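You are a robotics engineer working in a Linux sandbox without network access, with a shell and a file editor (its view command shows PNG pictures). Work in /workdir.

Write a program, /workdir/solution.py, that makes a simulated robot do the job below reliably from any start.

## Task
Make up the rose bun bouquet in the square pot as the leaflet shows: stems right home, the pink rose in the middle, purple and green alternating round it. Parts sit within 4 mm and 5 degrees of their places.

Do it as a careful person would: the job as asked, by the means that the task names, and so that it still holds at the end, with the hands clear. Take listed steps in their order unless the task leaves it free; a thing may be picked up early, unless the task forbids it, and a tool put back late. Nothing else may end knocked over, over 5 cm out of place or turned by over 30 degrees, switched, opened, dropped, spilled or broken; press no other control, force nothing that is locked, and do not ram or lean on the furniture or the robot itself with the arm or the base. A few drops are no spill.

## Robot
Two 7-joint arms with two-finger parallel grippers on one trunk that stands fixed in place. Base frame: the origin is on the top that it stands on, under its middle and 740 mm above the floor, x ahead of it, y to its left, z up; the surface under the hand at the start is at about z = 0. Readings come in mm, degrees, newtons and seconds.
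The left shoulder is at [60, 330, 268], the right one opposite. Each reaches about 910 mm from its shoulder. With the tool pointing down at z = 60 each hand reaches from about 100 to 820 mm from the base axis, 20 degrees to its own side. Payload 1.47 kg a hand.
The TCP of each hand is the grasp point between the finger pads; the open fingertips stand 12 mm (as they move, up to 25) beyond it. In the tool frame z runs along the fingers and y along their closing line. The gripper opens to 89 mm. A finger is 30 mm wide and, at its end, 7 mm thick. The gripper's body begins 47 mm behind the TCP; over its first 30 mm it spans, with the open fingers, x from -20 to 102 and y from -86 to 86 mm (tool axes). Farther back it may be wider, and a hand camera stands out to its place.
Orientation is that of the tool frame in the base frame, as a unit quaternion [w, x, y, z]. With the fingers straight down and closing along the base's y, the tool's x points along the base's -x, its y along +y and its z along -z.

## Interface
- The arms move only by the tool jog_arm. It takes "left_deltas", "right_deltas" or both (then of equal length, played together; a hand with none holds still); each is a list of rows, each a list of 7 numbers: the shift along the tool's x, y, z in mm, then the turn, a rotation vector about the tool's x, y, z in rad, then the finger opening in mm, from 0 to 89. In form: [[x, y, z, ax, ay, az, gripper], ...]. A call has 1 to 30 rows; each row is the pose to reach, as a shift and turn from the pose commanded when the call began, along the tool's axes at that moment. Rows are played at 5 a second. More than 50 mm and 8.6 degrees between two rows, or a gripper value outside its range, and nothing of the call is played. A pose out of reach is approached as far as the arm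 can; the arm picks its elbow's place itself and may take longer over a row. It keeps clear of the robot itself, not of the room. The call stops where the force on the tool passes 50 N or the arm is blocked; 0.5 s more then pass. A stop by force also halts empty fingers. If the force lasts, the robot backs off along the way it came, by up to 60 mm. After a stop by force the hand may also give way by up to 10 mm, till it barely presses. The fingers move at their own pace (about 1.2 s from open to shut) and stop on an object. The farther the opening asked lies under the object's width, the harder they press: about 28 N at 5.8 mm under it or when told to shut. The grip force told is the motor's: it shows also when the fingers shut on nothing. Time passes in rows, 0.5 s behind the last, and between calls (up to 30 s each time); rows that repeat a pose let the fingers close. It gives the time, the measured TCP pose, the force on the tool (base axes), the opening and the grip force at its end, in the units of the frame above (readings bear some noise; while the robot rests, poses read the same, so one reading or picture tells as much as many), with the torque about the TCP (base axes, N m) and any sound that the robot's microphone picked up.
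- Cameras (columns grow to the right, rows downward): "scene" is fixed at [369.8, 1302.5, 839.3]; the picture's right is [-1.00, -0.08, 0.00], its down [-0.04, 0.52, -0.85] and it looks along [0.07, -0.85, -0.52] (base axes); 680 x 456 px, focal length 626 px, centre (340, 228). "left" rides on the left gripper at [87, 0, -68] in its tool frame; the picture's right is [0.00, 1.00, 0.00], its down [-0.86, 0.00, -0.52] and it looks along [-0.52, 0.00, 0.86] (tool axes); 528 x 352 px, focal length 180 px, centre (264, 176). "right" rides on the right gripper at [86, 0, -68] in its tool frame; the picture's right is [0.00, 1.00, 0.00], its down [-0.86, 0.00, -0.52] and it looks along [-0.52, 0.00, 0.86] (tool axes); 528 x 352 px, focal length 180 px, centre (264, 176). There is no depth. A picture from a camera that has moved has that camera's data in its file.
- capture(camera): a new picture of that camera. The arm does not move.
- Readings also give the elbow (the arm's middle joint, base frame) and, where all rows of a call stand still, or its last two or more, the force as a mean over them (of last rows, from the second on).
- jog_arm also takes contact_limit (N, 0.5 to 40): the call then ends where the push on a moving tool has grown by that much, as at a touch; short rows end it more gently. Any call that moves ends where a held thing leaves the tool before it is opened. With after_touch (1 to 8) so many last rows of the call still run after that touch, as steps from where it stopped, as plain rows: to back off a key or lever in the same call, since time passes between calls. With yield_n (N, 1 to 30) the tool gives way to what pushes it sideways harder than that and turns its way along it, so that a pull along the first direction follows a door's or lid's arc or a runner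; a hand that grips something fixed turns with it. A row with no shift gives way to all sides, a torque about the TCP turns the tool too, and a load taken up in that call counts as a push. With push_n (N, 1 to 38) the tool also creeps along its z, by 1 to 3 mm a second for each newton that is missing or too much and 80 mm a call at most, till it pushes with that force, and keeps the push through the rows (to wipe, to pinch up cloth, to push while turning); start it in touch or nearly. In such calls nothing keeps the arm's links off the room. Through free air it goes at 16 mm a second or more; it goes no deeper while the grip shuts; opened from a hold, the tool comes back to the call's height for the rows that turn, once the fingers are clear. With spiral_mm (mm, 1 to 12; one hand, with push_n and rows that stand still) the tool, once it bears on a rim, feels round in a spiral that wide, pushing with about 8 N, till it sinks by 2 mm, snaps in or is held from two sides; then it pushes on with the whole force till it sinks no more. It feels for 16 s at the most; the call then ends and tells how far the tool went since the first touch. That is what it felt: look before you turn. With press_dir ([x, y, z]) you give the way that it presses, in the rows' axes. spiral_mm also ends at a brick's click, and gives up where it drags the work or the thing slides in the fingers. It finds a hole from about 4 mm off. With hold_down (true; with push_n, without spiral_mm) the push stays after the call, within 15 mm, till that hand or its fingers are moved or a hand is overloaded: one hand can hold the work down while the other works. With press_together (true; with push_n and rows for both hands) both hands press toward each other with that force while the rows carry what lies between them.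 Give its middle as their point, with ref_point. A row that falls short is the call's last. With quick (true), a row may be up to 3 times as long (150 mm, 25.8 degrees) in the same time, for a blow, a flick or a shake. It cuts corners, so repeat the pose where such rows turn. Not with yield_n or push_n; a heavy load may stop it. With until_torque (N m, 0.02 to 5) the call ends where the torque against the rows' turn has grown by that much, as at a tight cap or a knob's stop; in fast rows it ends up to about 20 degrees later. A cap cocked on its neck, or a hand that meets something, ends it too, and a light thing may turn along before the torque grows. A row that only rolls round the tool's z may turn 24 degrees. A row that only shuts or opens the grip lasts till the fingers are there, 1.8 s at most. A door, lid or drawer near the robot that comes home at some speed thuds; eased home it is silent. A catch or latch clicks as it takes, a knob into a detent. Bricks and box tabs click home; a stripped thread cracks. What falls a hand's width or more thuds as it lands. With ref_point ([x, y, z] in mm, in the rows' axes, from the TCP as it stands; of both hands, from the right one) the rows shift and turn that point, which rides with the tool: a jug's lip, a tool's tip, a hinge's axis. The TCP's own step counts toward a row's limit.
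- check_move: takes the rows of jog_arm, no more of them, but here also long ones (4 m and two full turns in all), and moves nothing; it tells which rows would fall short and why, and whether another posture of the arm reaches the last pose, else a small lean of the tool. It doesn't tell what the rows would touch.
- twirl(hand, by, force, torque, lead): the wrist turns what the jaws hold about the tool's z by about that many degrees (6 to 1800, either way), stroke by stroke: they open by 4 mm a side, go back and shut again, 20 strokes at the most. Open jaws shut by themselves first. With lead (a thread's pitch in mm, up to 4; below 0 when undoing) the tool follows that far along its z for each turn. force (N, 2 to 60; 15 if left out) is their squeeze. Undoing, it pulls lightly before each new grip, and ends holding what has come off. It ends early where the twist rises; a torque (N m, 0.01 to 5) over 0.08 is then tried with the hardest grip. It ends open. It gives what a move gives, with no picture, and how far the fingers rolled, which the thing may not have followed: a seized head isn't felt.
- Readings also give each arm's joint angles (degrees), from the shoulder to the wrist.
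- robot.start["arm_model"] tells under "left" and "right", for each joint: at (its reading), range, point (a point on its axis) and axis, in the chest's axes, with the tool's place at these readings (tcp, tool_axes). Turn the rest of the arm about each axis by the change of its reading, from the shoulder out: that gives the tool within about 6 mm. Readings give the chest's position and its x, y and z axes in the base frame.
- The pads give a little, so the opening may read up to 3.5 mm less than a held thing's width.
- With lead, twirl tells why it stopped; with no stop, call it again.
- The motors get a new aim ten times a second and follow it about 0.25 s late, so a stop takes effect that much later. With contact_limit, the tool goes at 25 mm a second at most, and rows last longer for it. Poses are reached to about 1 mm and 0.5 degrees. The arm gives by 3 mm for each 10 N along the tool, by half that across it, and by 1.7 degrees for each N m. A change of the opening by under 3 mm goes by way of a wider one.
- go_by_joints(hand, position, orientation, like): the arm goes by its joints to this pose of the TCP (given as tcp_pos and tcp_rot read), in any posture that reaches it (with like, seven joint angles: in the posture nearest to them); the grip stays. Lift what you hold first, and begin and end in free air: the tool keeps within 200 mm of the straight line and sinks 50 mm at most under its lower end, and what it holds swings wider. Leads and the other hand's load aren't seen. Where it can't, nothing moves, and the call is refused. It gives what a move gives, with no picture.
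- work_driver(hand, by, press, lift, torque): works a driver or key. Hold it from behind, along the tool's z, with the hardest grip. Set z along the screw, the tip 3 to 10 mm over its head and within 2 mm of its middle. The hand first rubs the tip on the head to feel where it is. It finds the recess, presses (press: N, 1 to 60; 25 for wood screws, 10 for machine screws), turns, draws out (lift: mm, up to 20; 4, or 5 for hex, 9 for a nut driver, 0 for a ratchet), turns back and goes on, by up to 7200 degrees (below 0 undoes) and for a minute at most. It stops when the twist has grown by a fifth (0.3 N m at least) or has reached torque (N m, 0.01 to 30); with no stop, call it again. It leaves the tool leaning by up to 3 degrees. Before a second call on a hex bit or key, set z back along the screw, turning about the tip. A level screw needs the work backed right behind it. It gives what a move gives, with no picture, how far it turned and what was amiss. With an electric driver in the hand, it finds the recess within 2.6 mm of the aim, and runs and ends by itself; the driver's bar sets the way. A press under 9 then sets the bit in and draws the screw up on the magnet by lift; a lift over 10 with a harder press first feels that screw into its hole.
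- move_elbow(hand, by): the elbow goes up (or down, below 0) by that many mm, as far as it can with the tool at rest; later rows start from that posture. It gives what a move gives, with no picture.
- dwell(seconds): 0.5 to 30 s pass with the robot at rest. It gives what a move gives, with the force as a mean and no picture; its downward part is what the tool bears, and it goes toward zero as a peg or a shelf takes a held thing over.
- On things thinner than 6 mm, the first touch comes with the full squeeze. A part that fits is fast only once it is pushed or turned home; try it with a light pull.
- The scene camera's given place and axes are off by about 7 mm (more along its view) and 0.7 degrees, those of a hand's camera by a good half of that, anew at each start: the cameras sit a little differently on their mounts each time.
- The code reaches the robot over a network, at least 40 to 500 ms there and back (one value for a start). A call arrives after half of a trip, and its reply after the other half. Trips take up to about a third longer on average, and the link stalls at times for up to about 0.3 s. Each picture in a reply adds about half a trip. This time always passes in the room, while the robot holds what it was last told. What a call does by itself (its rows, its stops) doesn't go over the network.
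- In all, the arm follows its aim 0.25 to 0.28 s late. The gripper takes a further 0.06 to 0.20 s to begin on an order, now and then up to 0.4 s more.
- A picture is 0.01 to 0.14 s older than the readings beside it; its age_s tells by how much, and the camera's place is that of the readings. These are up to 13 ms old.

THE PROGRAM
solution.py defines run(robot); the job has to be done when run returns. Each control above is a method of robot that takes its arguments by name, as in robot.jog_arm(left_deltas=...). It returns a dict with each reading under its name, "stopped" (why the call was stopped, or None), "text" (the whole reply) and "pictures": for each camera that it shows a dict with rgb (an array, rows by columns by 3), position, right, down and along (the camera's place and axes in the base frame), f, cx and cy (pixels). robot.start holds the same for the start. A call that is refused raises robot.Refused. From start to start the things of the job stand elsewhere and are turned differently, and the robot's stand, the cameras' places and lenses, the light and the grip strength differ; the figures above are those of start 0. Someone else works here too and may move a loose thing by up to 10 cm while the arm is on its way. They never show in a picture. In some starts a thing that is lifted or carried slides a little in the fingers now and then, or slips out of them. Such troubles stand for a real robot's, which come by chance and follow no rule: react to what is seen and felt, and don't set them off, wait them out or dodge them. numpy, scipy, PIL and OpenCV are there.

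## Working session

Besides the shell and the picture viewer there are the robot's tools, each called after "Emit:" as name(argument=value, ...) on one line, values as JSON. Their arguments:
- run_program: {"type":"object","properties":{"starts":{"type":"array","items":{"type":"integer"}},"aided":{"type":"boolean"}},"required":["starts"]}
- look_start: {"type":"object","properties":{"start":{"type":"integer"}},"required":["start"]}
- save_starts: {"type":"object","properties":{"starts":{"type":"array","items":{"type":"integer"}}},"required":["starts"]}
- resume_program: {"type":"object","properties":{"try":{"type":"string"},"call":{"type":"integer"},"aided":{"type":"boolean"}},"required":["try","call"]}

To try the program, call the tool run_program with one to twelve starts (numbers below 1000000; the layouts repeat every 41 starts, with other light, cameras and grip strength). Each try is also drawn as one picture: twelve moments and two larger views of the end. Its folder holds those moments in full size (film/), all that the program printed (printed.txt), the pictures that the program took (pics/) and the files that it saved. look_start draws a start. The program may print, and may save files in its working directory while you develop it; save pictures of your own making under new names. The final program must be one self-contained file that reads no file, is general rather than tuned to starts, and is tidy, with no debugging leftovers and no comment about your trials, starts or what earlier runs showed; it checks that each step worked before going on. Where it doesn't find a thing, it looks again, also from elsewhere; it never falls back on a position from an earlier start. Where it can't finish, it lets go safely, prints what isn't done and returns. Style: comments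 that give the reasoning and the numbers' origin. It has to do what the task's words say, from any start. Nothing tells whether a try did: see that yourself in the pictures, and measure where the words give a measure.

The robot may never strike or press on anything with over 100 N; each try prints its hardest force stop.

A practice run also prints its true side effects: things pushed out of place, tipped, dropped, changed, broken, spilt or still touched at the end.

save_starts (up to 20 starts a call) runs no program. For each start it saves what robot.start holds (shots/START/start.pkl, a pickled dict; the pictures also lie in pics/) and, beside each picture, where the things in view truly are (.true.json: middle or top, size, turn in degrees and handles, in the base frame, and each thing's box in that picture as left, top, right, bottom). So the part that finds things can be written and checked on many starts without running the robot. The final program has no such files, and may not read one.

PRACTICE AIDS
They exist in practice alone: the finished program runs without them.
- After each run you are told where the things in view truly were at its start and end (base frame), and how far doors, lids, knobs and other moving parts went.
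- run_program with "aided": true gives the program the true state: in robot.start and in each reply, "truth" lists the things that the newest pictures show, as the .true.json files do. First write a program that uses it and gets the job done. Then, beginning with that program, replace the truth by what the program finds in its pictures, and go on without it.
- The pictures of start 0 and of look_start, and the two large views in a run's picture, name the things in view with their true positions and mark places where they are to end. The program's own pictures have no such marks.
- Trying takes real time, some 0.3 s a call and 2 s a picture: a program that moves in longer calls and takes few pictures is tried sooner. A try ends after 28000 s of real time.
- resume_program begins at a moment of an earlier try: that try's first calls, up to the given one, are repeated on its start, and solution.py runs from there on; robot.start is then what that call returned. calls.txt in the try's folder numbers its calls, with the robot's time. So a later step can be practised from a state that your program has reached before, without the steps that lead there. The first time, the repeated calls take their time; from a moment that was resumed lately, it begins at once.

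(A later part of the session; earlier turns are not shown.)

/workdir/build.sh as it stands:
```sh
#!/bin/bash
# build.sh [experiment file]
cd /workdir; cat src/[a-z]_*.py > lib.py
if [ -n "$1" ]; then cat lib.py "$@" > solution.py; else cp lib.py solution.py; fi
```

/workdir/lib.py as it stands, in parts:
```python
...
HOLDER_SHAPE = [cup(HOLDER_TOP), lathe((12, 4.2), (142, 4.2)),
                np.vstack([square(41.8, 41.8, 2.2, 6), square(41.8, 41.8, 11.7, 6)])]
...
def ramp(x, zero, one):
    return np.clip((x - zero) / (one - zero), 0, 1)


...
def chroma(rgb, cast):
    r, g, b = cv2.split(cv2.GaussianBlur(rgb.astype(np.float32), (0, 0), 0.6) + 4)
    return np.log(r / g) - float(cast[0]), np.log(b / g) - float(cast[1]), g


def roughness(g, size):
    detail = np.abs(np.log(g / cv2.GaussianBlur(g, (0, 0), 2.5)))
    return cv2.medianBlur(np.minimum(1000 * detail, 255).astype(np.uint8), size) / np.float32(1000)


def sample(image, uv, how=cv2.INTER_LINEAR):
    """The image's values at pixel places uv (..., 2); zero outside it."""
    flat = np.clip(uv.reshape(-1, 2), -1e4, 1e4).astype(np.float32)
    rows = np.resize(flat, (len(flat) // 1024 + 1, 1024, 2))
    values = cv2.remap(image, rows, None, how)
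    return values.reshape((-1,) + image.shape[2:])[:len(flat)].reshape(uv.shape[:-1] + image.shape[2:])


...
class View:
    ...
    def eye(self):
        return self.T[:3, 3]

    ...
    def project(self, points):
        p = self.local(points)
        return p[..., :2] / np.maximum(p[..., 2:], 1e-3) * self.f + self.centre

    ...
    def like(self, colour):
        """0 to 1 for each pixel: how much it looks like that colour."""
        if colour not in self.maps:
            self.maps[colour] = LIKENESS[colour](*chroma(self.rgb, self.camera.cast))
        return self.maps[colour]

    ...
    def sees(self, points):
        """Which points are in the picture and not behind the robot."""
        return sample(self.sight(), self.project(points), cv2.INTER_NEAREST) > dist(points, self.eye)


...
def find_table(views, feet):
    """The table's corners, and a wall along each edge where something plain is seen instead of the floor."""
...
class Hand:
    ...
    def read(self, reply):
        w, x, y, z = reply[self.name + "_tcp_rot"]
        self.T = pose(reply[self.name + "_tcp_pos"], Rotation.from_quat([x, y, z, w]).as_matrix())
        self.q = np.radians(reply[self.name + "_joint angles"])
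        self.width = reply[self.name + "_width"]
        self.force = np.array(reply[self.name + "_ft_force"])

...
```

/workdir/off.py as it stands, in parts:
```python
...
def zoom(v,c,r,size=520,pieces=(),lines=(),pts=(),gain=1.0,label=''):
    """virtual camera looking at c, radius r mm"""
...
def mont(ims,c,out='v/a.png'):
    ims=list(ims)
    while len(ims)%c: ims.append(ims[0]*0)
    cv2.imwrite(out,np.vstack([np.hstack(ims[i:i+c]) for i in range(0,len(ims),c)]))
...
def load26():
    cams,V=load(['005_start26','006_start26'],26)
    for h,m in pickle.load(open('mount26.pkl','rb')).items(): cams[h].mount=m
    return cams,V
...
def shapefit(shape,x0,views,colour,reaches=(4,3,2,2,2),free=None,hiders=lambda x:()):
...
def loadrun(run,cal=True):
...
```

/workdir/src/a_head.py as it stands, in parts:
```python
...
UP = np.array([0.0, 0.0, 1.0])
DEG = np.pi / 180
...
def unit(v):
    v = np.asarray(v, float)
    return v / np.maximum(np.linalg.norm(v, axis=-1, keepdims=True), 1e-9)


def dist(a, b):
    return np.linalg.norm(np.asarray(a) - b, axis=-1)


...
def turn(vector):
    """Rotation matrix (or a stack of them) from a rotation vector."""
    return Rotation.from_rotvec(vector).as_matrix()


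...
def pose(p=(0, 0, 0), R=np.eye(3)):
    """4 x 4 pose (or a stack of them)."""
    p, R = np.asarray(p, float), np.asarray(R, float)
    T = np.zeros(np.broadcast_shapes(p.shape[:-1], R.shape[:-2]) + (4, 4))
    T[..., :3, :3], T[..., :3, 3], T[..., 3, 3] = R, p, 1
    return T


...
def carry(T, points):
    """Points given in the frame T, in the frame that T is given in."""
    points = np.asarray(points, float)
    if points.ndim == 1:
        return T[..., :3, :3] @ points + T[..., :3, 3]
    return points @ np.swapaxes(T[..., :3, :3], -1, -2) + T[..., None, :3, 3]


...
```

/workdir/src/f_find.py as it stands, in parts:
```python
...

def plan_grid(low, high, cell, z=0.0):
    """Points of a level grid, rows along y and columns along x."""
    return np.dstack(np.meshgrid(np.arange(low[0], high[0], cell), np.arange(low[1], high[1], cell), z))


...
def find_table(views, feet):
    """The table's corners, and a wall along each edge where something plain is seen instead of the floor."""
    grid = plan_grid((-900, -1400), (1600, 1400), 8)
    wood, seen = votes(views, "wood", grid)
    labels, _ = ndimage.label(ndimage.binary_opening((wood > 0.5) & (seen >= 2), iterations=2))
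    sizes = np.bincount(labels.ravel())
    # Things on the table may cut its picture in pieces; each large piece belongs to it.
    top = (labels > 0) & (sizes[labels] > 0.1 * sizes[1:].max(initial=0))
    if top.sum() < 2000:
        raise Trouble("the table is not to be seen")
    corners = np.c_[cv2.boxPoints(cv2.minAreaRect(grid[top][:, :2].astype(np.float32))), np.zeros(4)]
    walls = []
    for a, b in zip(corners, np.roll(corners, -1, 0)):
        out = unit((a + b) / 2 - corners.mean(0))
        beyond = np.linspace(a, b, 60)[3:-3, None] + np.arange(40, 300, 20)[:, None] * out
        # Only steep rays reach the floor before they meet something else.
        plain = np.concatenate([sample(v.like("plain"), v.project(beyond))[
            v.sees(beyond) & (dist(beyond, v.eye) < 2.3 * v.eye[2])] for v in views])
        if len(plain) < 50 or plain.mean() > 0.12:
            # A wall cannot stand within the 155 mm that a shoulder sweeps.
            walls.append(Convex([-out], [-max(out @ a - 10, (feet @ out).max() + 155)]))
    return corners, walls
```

Emit:
run_program(starts=[0,2,9,11,17,26], aided=true)

```text
start 0: the program ran to its end; ended at 69 s after 47 calls; force stops 0; side effects: none; picture: runs/009_start0/film.png
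truly, at the start (base frame, mm): square gift pot middle [346.0, 177.0, 44.0], turned 163.0 degrees; stem holder middle [498.0, 368.0, 82.0], turned -129.0 degrees; pink steamed rose middle [240.0, -54.0, 29.0], turned -129.0 degrees; cupped stem middle [774.0, 354.0, 15.0], turned 153.0 degrees; purple steamed rose middle [208.0, 25.0, 29.0], turned 84.0 degrees; cupped stem middle [792.0, 177.0, 15.0], turned 39.0 degrees; green steamed rose middle [117.0, -48.0, 25.0], turned 58.0 degrees; cupped stem middle [655.0, 148.0, 15.0], turned -13.0 degrees; purple steamed rose middle [335.0, -37.0, 29.0], turned -37.0 degrees; cupped stem middle [558.0, 29.0, 15.0], turned 42.0 degrees; green steamed rose middle [229.0, -142.0, 29.0], turned 81.0 degrees; leaflet middle [437.0, -232.0, 133.0], turned -127.0 degrees; stem rack middle [624.0, 249.0, 20.0], turned -145.0 degrees; bun board middle [240.0, -54.0, 4.0], turned -129.0 degrees
truly, at the end (base frame, mm): square gift pot middle [346.0, 177.0, 44.0], turned 163.0 degrees; stem holder middle [498.0, 368.0, 82.0], turned -129.0 degrees; pink steamed rose middle [240.0, -54.0, 29.0], turned -129.0 degrees; cupped stem middle [774.0, 354.0, 15.0], turned 153.0 degrees; purple steamed rose middle [208.0, 25.0, 29.0], turned 84.0 degrees; cupped stem middle [792.0, 177.0, 15.0], turned 39.0 degrees; green steamed rose middle [117.0, -48.0, 25.0], turned 58.0 degrees; cupped stem middle [655.0, 148.0, 15.0], turned -13.0 degrees; purple steamed rose middle [335.0, -37.0, 29.0], turned -37.0 degrees; cupped stem middle [558.0, 29.0, 15.0], turned 42.0 degrees; green steamed rose middle [229.0, -142.0, 29.0], turned 81.0 degrees; stem rack middle [624.0, 249.0, 20.0], turned -145.0 degrees; leaflet middle [437.0,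 -232.0, 133.0], turned -127.0 degrees; bun board middle [240.0, -54.0, 4.0], turned -129.0 degrees
[(array([[ 0.71,  0.71, -0.  ]]), array([-345.85])), (array([[-0.71,  0.71, -0.  ]]), array([-649.02]))]
[np.int64(579), np.int64(691)] [9, 9]
[ 3.96  1.   -2.35] [-0.13  0.21  0.95]
[-1.4   0.07  0.65] [ 1.4   0.77 -0.98]

start 2: the program ran to its end; ended at 79 s after 48 calls; force stops 0; side effects: none; picture: runs/009_start2/film.png
truly, at the start (base frame, mm): square gift pot middle [364.0, -281.0, 44.0], turned 107.0 degrees; stem holder middle [152.0, -127.0, 82.0], turned 156.0 degrees; pink steamed rose middle [576.0, -399.0, 29.0], turned -56.0 degrees; cupped stem middle [92.0, 144.0, 58.0], turned 179.0 degrees; purple steamed rose middle [449.0, -382.0, 26.0], turned 87.0 degrees; cupped stem middle [372.0, 113.0, 15.0], turned -77.0 degrees; green steamed rose middle [542.0, -516.0, 26.0], turned -100.0 degrees; cupped stem middle [494.0, 28.0, 15.0], turned 63.0 degrees; purple steamed rose middle [573.0, -310.0, 29.0], turned 84.0 degrees; cupped stem middle [461.0, -165.0, 15.0], turned 154.0 degrees; green steamed rose middle [657.0, -434.0, 29.0], turned 154.0 degrees; bun board middle [576.0, -399.0, 4.0], turned -56.0 degrees; stem rack middle [253.0, 25.0, 20.0], turned -39.0 degrees
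truly, at the end (base frame, mm): square gift pot middle [364.0, -281.0, 44.0], turned 107.0 degrees; stem holder middle [152.0, -127.0, 82.0], turned 156.0 degrees; pink steamed rose middle [576.0, -399.0, 29.0], turned -56.0 degrees; cupped stem middle [92.0, 144.0, 58.0], turned 179.0 degrees; purple steamed rose middle [449.0, -382.0, 26.0], turned 87.0 degrees; cupped stem middle [372.0, 113.0, 15.0], turned -77.0 degrees; green steamed rose middle [542.0, -516.0, 26.0], turned -100.0 degrees; cupped stem middle [494.0, 28.0, 15.0], turned 63.0 degrees; purple steamed rose middle [573.0, -310.0, 29.0], turned 84.0 degrees; cupped stem middle [461.0, -165.0, 15.0], turned 154.0 degrees; green steamed rose middle [657.0, -434.0, 29.0], turned 154.0 degrees; stem rack middle [253.0, 25.0, 20.0], turned -39.0 degrees; bun board middle [576.0, -399.0, 4.0], turned -56.0 degrees; leaflet middle [816.0, -270.0, 133.0], turned -57.0 degrees
[(array([[-0.71,  0.71, -0.  ]]), array([-1186.42])), (array([[-0.71, -0.71, -0.  ]]), array([-603.77]))]
[np.int64(267), np.int64(453)] [10, 8]
[-0.14 -3.46  2.36] [-0.42  0.34  0.93]
[-0.3   0.95 -5.32] [ 1.21 -1.33 -1.38]

start 9: the program ran to its end; ended at 72 s after 45 calls; force stops 0; side effects: none; picture: runs/009_start9/film.png
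truly, at the start (base frame, mm): square gift pot middle [384.0, 242.0, 44.0], turned -43.0 degrees; stem holder middle [297.0, 73.0, 82.0], turned -154.0 degrees; pink steamed rose middle [584.0, 423.0, 29.0], turned 56.0 degrees; cupped stem middle [-32.0, 194.0, 15.0], turned -167.0 degrees; purple steamed rose middle [621.0, 332.0, 29.0], turned 149.0 degrees; cupped stem middle [138.0, 172.0, 66.0], turned 44.0 degrees; green steamed rose middle [676.0, 454.0, 29.0], turned -107.0 degrees; cupped stem middle [200.0, 233.0, 66.0], turned 44.0 degrees; purple steamed rose middle [484.0, 397.0, 29.0], turned 151.0 degrees; cupped stem middle [304.0, 341.0, 15.0], turned -116.0 degrees; green steamed rose middle [587.0, 511.0, 29.0], turned -94.0 degrees; leaflet middle [403.0, 645.0, 133.0], turned 40.0 degrees; bun board middle [584.0, 423.0, 4.0], turned 56.0 degrees; stem rack middle [168.0, 203.0, 20.0], turned 44.0 degrees
truly, at the end (base frame, mm): square gift pot middle [384.0, 242.0, 44.0], turned -43.0 degrees; stem holder middle [297.0, 73.0, 82.0], turned -154.0 degrees; pink steamed rose middle [584.0, 423.0, 29.0], turned 56.0 degrees; cupped stem middle [-32.0, 194.0, 15.0], turned -167.0 degrees; purple steamed rose middle [621.0, 332.0, 29.0], turned 149.0 degrees; cupped stem middle [138.0, 172.0, 66.0], turned 44.0 degrees; green steamed rose middle [676.0, 454.0, 29.0], turned -107.0 degrees; cupped stem middle [200.0, 233.0, 66.0], turned 44.0 degrees; purple steamed rose middle [484.0, 397.0, 29.0], turned 151.0 degrees; cupped stem middle [304.0, 341.0, 15.0], turned -116.0 degrees; green steamed rose middle [587.0, 511.0, 29.0], turned -94.0 degrees; pot of basil middle [-268.0, 83.0, 125.0], turned 45.0 degrees; stem rack middle [168.0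, 203.0, 20.0], turned 44.0 degrees
[(array([[-0.7 ,  0.71, -0.  ]]), array([-478.29])), (array([[-0.71, -0.7 , -0.  ]]), array([-1192.65])), (array([[ 0.7 , -0.71, -0.  ]]), array([-405.3]))]
[np.int64(496), np.int64(538)] [10, 8]
[-0.16 -0.99  5.83] [-2.37 -0.18 -0.78]
[ 0.27 -0.9  -4.56] [ 2.35  0.35 -1.  ]

start 11: the program ran to its end; ended at 69 s after 40 calls; force stops 0; side effects: none; picture: runs/009_start11/film.png
truly, at the start (base frame, mm): square gift pot middle [399.0, 11.0, 44.0], turned 66.0 degrees; stem holder middle [205.0, -81.0, 82.0], turned -7.0 degrees; pink steamed rose middle [672.0, 111.0, 29.0], turned -5.0 degrees; cupped stem middle [105.0, 201.0, 35.0], turned -3.0 degrees; purple steamed rose middle [628.0, -93.0, 21.0], turned 59.0 degrees; cupped stem middle [257.0, 281.0, 15.0], turned -76.0 degrees; green steamed rose middle [769.0, -124.0, 21.0], turned -121.0 degrees; cupped stem middle [328.0, 185.0, 58.0], turned 160.0 degrees; purple steamed rose middle [589.0, 137.0, 29.0], turned -123.0 degrees; cupped stem middle [473.0, 152.0, 15.0], turned -145.0 degrees; green steamed rose middle [747.0, 134.0, 29.0], turned 27.0 degrees; stem rack middle [230.0, 148.0, 20.0], turned 0.0 degrees; leaflet middle [685.0, 377.0, 133.0], turned -2.0 degrees; bun board middle [672.0, 111.0, 4.0], turned -5.0 degrees
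truly, at the end (base frame, mm): square gift pot middle [399.0, 11.0, 44.0], turned 66.0 degrees; stem holder middle [205.0, -81.0, 82.0], turned -7.0 degrees; pink steamed rose middle [672.0, 111.0, 29.0], turned -5.0 degrees; cupped stem middle [105.0, 201.0, 35.0], turned -3.0 degrees; purple steamed rose middle [628.0, -93.0, 21.0], turned 59.0 degrees; cupped stem middle [257.0, 281.0, 15.0], turned -76.0 degrees; green steamed rose middle [769.0, -124.0, 21.0], turned -121.0 degrees; cupped stem middle [328.0, 185.0, 58.0], turned 160.0 degrees; purple steamed rose middle [589.0, 137.0, 29.0], turned -123.0 degrees; cupped stem middle [473.0, 152.0, 15.0], turned -145.0 degrees; green steamed rose middle [747.0, 134.0, 29.0], turned 27.0 degrees; leaflet middle [685.0, 377.0, 133.0], turned -2.0 degrees
[(array([[-0.,  1., -0.]]), array([-485.1])), (array([[-1., -0., -0.]]), array([-1194.])), (array([[-0., -1., -0.]]), array([-502.]))]
[np.int64(619), np.int64(597)] [7, 11]
[ 1.68 -1.29  5.92] [ 0.24 -0.5  -1.97]
[-2.58  4.64  1.76] [-2.12 -1.13  0.46]

start 17: the program ran to its end; ended at 61 s after 44 calls; force stops 0; side effects: none; picture: runs/009_start17/film.png
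truly, at the start (base frame, mm): square gift pot middle [232.0, 331.0, 44.0], turned -68.0 degrees; stem holder middle [209.0, 584.0, 82.0], turned -91.0 degrees; pink steamed rose middle [211.0, 100.0, 29.0], turned -106.0 degrees; cupped stem middle [453.0, 738.0, 15.0], turned -135.0 degrees; purple steamed rose middle [125.0, 151.0, 26.0], turned 173.0 degrees; cupped stem middle [513.0, 547.0, 17.0], turned 174.0 degrees; green steamed rose middle [156.0, 34.0, 29.0], turned 142.0 degrees; cupped stem middle [512.0, 442.0, 15.0], turned 178.0 degrees; purple steamed rose middle [321.0, 133.0, 26.0], turned 149.0 degrees; cupped stem middle [387.0, 365.0, 15.0], turned -38.0 degrees; green steamed rose middle [236.0, 15.0, 29.0], turned 104.0 degrees; leaflet middle [555.0, 42.0, 133.0], turned -97.0 degrees; bun board middle [211.0, 100.0, 4.0], turned -106.0 degrees; stem rack middle [348.0, 570.0, 20.0], turned -90.0 degrees
truly, at the end (base frame, mm): square gift pot middle [232.0, 331.0, 44.0], turned -68.0 degrees; stem holder middle [209.0, 584.0, 82.0], turned -91.0 degrees; pink steamed rose middle [211.0, 100.0, 29.0], turned -106.0 degrees; cupped stem middle [453.0, 738.0, 15.0], turned -135.0 degrees; purple steamed rose middle [125.0, 151.0, 26.0], turned 173.0 degrees; cupped stem middle [513.0, 547.0, 17.0], turned 174.0 degrees; green steamed rose middle [156.0, 34.0, 29.0], turned 142.0 degrees; cupped stem middle [512.0, 442.0, 15.0], turned 178.0 degrees; purple steamed rose middle [321.0, 133.0, 26.0], turned 149.0 degrees; cupped stem middle [387.0, 365.0, 15.0], turned -38.0 degrees; green steamed rose middle [236.0, 15.0, 29.0], turned 104.0 degrees; pot of basil middle [548.0, 930.0, 125.0], turned -90.0 degrees; bun board middle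 [211.0, 100.0, 4.0], turned -106.0 degrees; stem rack middle [348.0, 570.0, 20.0], turned -90.0 degrees
[(array([[-0.,  1., -0.]]), array([-485.])), (array([[-1., -0., -0.]]), array([-698.]))]
[np.int64(551), np.int64(756)] [8, 10]
[ 2.87 -0.35  3.02] [ 1.73 -0.4   0.15]
[2.05 2.44 1.16] [2.09 1.13 0.02]

start 26: the program ran to its end; ended at 61 s after 40 calls; force stops 0; side effects: none; picture: runs/009_start26/film.png
truly, at the start (base frame, mm): square gift pot middle [264.0, 85.0, 44.0], turned -51.0 degrees; stem holder middle [278.0, 321.0, 82.0], turned 163.0 degrees; pink steamed rose middle [399.0, -222.0, 29.0], turned -93.0 degrees; cupped stem middle [503.0, 478.0, 15.0], turned 19.0 degrees; purple steamed rose middle [137.0, -27.0, 21.0], turned 33.0 degrees; cupped stem middle [572.0, 166.0, 15.0], turned -160.0 degrees; green steamed rose middle [347.0, -294.0, 29.0], turned -23.0 degrees; cupped stem middle [454.0, 261.0, 66.0], turned -91.0 degrees; purple steamed rose middle [450.0, -150.0, 29.0], turned 47.0 degrees; cupped stem middle [452.0, 179.0, 66.0], turned -91.0 degrees; green steamed rose middle [441.0, -299.0, 29.0], turned 117.0 degrees; bun board middle [399.0, -222.0, 4.0], turned -93.0 degrees; leaflet middle [652.0, -165.0, 133.0], turned -84.0 degrees
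truly, at the end (base frame, mm): square gift pot middle [264.0, 85.0, 44.0], turned -51.0 degrees; stem holder middle [278.0, 321.0, 82.0], turned 163.0 degrees; pink steamed rose middle [399.0, -222.0, 29.0], turned -93.0 degrees; cupped stem middle [503.0, 478.0, 15.0], turned 19.0 degrees; purple steamed rose middle [137.0, -27.0, 21.0], turned 33.0 degrees; cupped stem middle [572.0, 166.0, 15.0], turned -160.0 degrees; green steamed rose middle [347.0, -294.0, 29.0], turned -23.0 degrees; cupped stem middle [454.0, 261.0, 66.0], turned -91.0 degrees; purple steamed rose middle [450.0, -150.0, 29.0], turned 47.0 degrees; cupped stem middle [452.0, 179.0, 66.0], turned -91.0 degrees; green steamed rose middle [441.0, -299.0, 29.0], turned 117.0 degrees; bun board middle [399.0, -222.0, 4.0], turned -93.0 degrees
[(array([[-0.,  1., -0.]]), array([-686.])), (array([[-1., -0., -0.]]), array([-786.]))]
[np.int64(768), np.int64(1078)] [9, 9]
[-2.08 -1.26 -2.23] [-1.32 -0.51 -1.4 ]
[-1.76  2.23  0.42] [-0.85 -2.48  0.38]
```

```bash
cd /workdir; cat > t1.py <<'E'
from off import *
feet=np.array([[60,330,0],[60,-330,0.]])
ims=[]
for s in (0,2,9,11,17,26):
    V=loadrun(f'009_start{s}',0)[:8]
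    corners,_=find_table(V,feet); o=[]
    for a, b in zip(corners, np.roll(corners, -1, 0)):
        out = unit((a + b) / 2 - corners.mean(0))
        P = (np.linspace(a, b, 60)[3:-3, None] + np.arange(40,300,20)[:, None] * out).reshape(-1,3)
        r=[sample(v.like('plain'),v.project(P))[v.sees(P)&(dist(P,v.eye)<2.3*v.eye[2])] for v in V]
        o.append(f'{np.degrees(np.arctan2(out[1],out[0])):5.0f} {np.concatenate(r).mean():.2f}')
        if s in(9,11) and out[1]<-.6 and out[0]>-.1:
            for k in np.argsort([-x.sum() for x in r])[:3]:
                v=V[k]; im=v.rgb[...,::-1].copy(); m=v.sees(P)&(dist(P,v.eye)<2.3*v.eye[2])
                for u,p in zip(v.project(P)[m],r[k]): cv2.circle(im,tuple(u.astype(int)),1,(0,0,255) if p>.5 else (0,255,0),-1)
                ims.append(im)
    print(s,' | '.join(o))
mont(ims,3)
E
python3 t1.py
```

```text
0  -135 0.84 |   -45 0.47 |    45 0.00 |   135 0.11
2  -135 0.11 |   -45 0.90 |    45 0.52 |   135 0.00
9  -136 0.02 |   -46 0.13 |    44 0.85 |   134 0.61
11   -90 0.12 |     0 0.94 |    90 0.50 |   180 0.00
17   -90 0.93 |     0 0.43 |    90 0.07 |   180 0.09
26   -90 0.93 |     0 0.24 |    90 0.02 |   180 0.10
```

View /workdir/v/a.png

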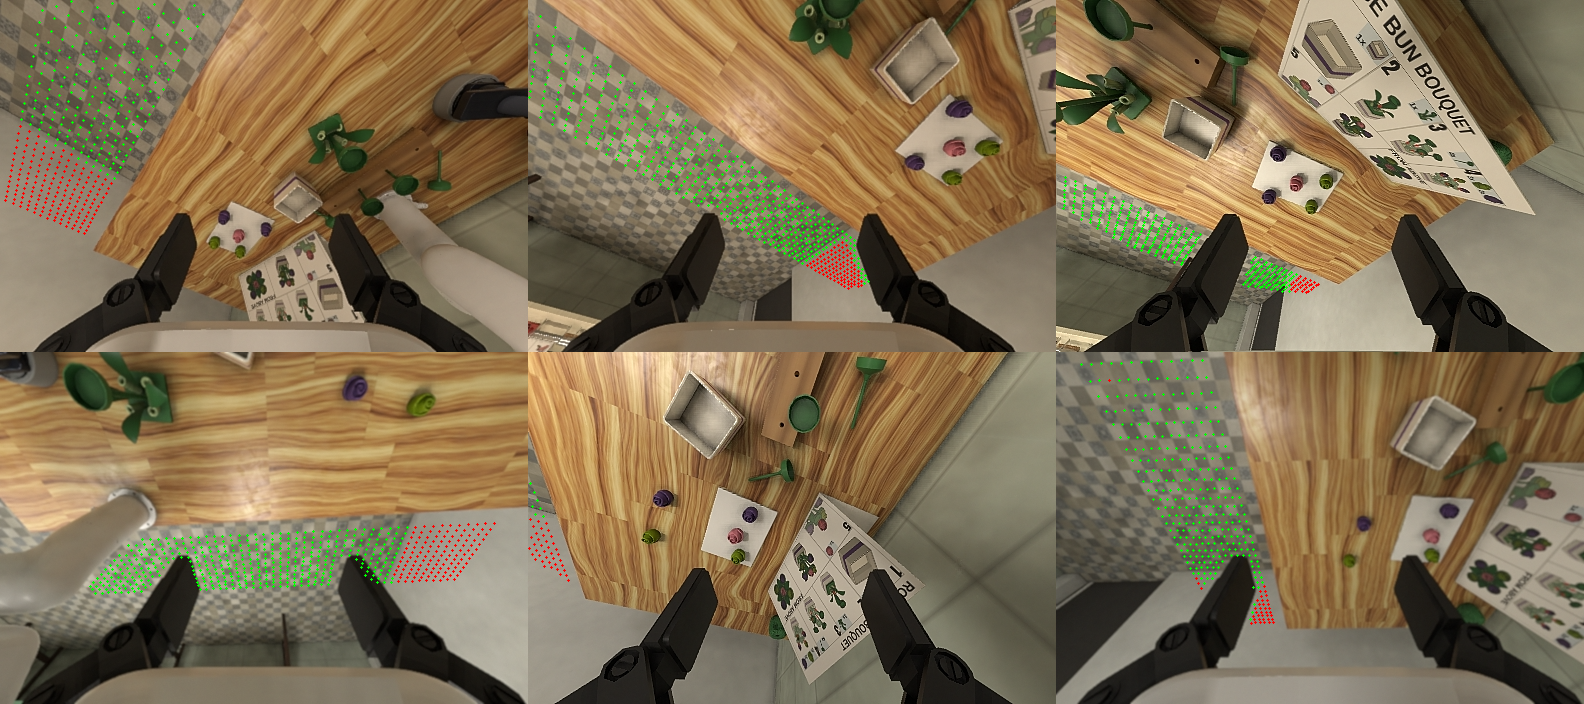

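```bash
cd /workdir; python3 - <<'E'
s=open('src/f_find.py').read()
a=s.index('        # Only steep'); b=s.index('            # A wall cannot')
s=s[:a]+'''        plain = []
        for view in views:
            # Only rays that would reach the floor close beside this edge tell anything.
            floor = beyond + (beyond - view.eye) * FLOOR_DEPTH / view.eye[2] - (a + b) / 2
            beside = (np.abs(floor @ unit(b - a)) < dist(a, b) / 2 + 200) & (floor @ out < 1300)
            plain += list(sample(view.like("plain"), view.project(beyond))[beside & view.sees(beyond)])
        if DBG: print(np.round(out[:2], 1), len(plain), np.mean(plain).round(3), end=' | ')
        if len(plain) < 50 or np.mean(plain) > 0.06:
'''+s[b:]
s=s.replace('def plan_grid','FLOOR_DEPTH = 740.0\nDBG = 1\n\n\ndef plan_grid')
open('src/f_find.py','w').write(s)
E
./build.sh; cat > t1.py <<'E'
from off import *
feet=np.array([[60,330,0],[60,-330,0.]])
for s in ('009_start0','009_start2','008_start5','009_start9','009_start11','009_start17','009_start26'):
    V=loadrun(s,0)[:8]
    corners,_=find_table(V,feet); print(s)
E
python3 t1.py; sed -i '/DBG/d' src/f_find.py; ./build.sh
cat > t2.py <<'E'
from off import *
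ims=[]
for s in (0,2,9,11,17,26):
    V=loadrun(f'009_start{s}')
    t=[t for e in (v.e for v in V) for t in e['truth'] if 'rack' in t['name']][0]; c=np.array(t['centre'])
    grid=plan_grid(c-300,c+300,3,40.)
    rgb=[];ok=[];gr=[]
    for v in V:
        uv=v.project(grid); m=v.sees(grid)&(dist(grid,v.eye)<650)
        a,b,g=chroma(v.rgb,v.camera.cast)
        x=np.dstack([sample(a,uv),sample(b,uv),sample(np.log(g),uv)]); x[~m]=np.nan; rgb.append(x)
        gr.append(np.where(m,sample(roughness(g,5),uv),np.nan))
    import warnings; warnings.simplefilter('ignore')
    med=np.nanmedian(rgb,0); gm=np.nanmedian(gr,0)
    J=lambda x,lo,hi:cv2.applyColorMap((np.nan_to_num(ramp(x,lo,hi))*255).astype(np.uint8),cv2.COLORMAP_JET)
    ims.append(np.vstack([J(med[...,0],.1,.6),J(med[...,1],-.9,-.3),J(med[...,2],3.5,5.2),J(gm,0,.08),J(np.nanmedian(np.abs(np.array(rgb)[...,0]-med[...,0]),0),0,.06)]))
cv2.imwrite('v/a.png',cv2.resize(np.hstack(ims),None,fx=1.2,fy=1.2))
E
python3 t2.py
```

```text
[-0.7 -0.7] 181 0.905 | [ 0.7 -0.7] 1035 0.417 | [0.7 0.7] 0 nan | [-0.7  0.7] 515 0.001 | 009_start0
[-0.7 -0.7] 1170 0.003 | [ 0.7 -0.7] 184 0.986 | [0.7 0.7] 426 0.639 | [-0.7  0.7] 172 0.0 | 009_start2
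[-0. -1.] 979 0.0 | [ 1. -0.] 0 nan | [0. 1.] 777 0.697 | [-1.  0.] 22 0.023 | 008_start5
[-0.7 -0.7] 55 0.0 | [ 0.7 -0.7] 1175 0.0 | [0.7 0.7] 194 0.762 | [-0.7  0.7] 711 0.64 | 009_start9
[ 0. -1.] 974 0.001 | [1. 0.] 0 nan | [0. 1.] 727 0.625 | [-1.  0.] 0 nan | 009_start11
[ 0. -1.] 610 0.984 | [1. 0.] 947 0.287 | [0. 1.] 573 0.0 | [-1.  0.] 725 0.0 | 009_start17
[ 0. -1.] 754 0.997 | [1. 0.] 862 0.177 | [0. 1.] 0 nan | [-1.  0.] 667 0.002 | 009_start26
numpy/_core/fromnumeric.py:3860: RuntimeWarning: Mean of empty slice.
  return _methods._mean(a, axis=axis, dtype=dtype,
numpy/_core/_methods.py:144: RuntimeWarning: invalid value encountered in scalar divide
  ret = ret.dtype.type(ret / rcount)
```

View /workdir/v/a.png

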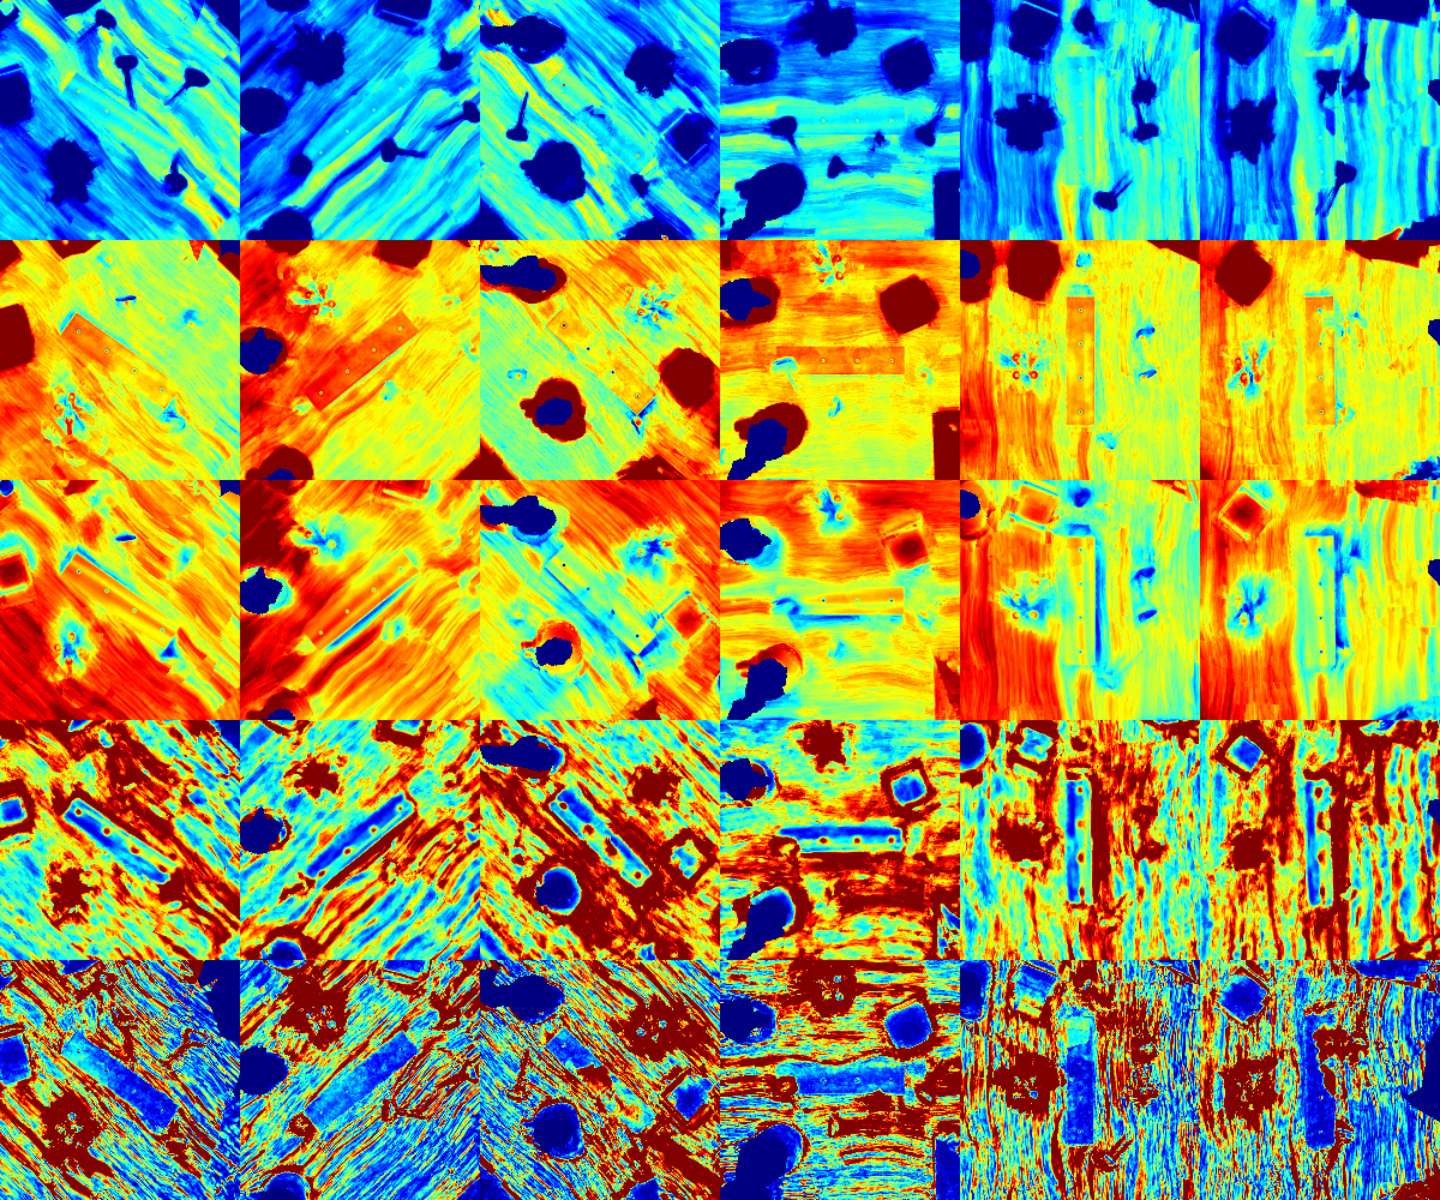

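```bash
cd /workdir; cat > t1.py <<'E'
from off import *
cams,V=load26()
T=pose([277.79,320.75,0],turn(UP*162.78*DEG))
N=7
def leaves(x):
    out=[]
    for k in range(4):
        for i in range(N-1):
            out.append(carry(T@pose(R=turn(UP*k*np.pi/2)),np.array([(x['r%d'%j],s*x['w%d'%j],x['z%d'%j]) for j in (i,i+1) for s in(-1,1)]+[(x['r%d'%j]+.5,0,x['z%d'%j]-.5) for j in (i,i+1)],float)))
    return out
prof=[(13,12,2),(18,45,8),(27,68,14),(40,85,16),(54,93,15),(67,95,10),(77,92,.5)]
x={f'{c}{i}':p[j] for i,p in enumerate(prof) for j,c in enumerate('rzw')}
vs=[V[i] for i in (37,38,39,45,46,6,7,8,9,10)]
x,E=shapefit(leaves,x,vs,'stem',(4,3,2),hiders=lambda x:[carry(T,p) for p in HOLDER_SHAPE])
mont([zoom(V[i],np.r_[278,321,70],90,500,leaves(x),label=i,gain=1.5) for i in (37,45,46)],3)
E
python3 t1.py
```

```text
{'r0': 11.73, 'z0': 8.16, 'w0': 0.05, 'r1': 21.52, 'z1': 47.81, 'w1': 5.94, 'r2': 29.15, 'z2': 65.62, 'w2': 10.72, 'r3': 41.7, 'z3': 85.02, 'w3': 16.58, 'r4': 53.06, 'z4': 92.81, 'w4': 16.9, 'r5': 65.88, 'z5': 95.22, 'w5': 10.85, 'r6': 76.26, 'z6': 92.16, 'w6': 2.27} n 1485 mad 0.17
```

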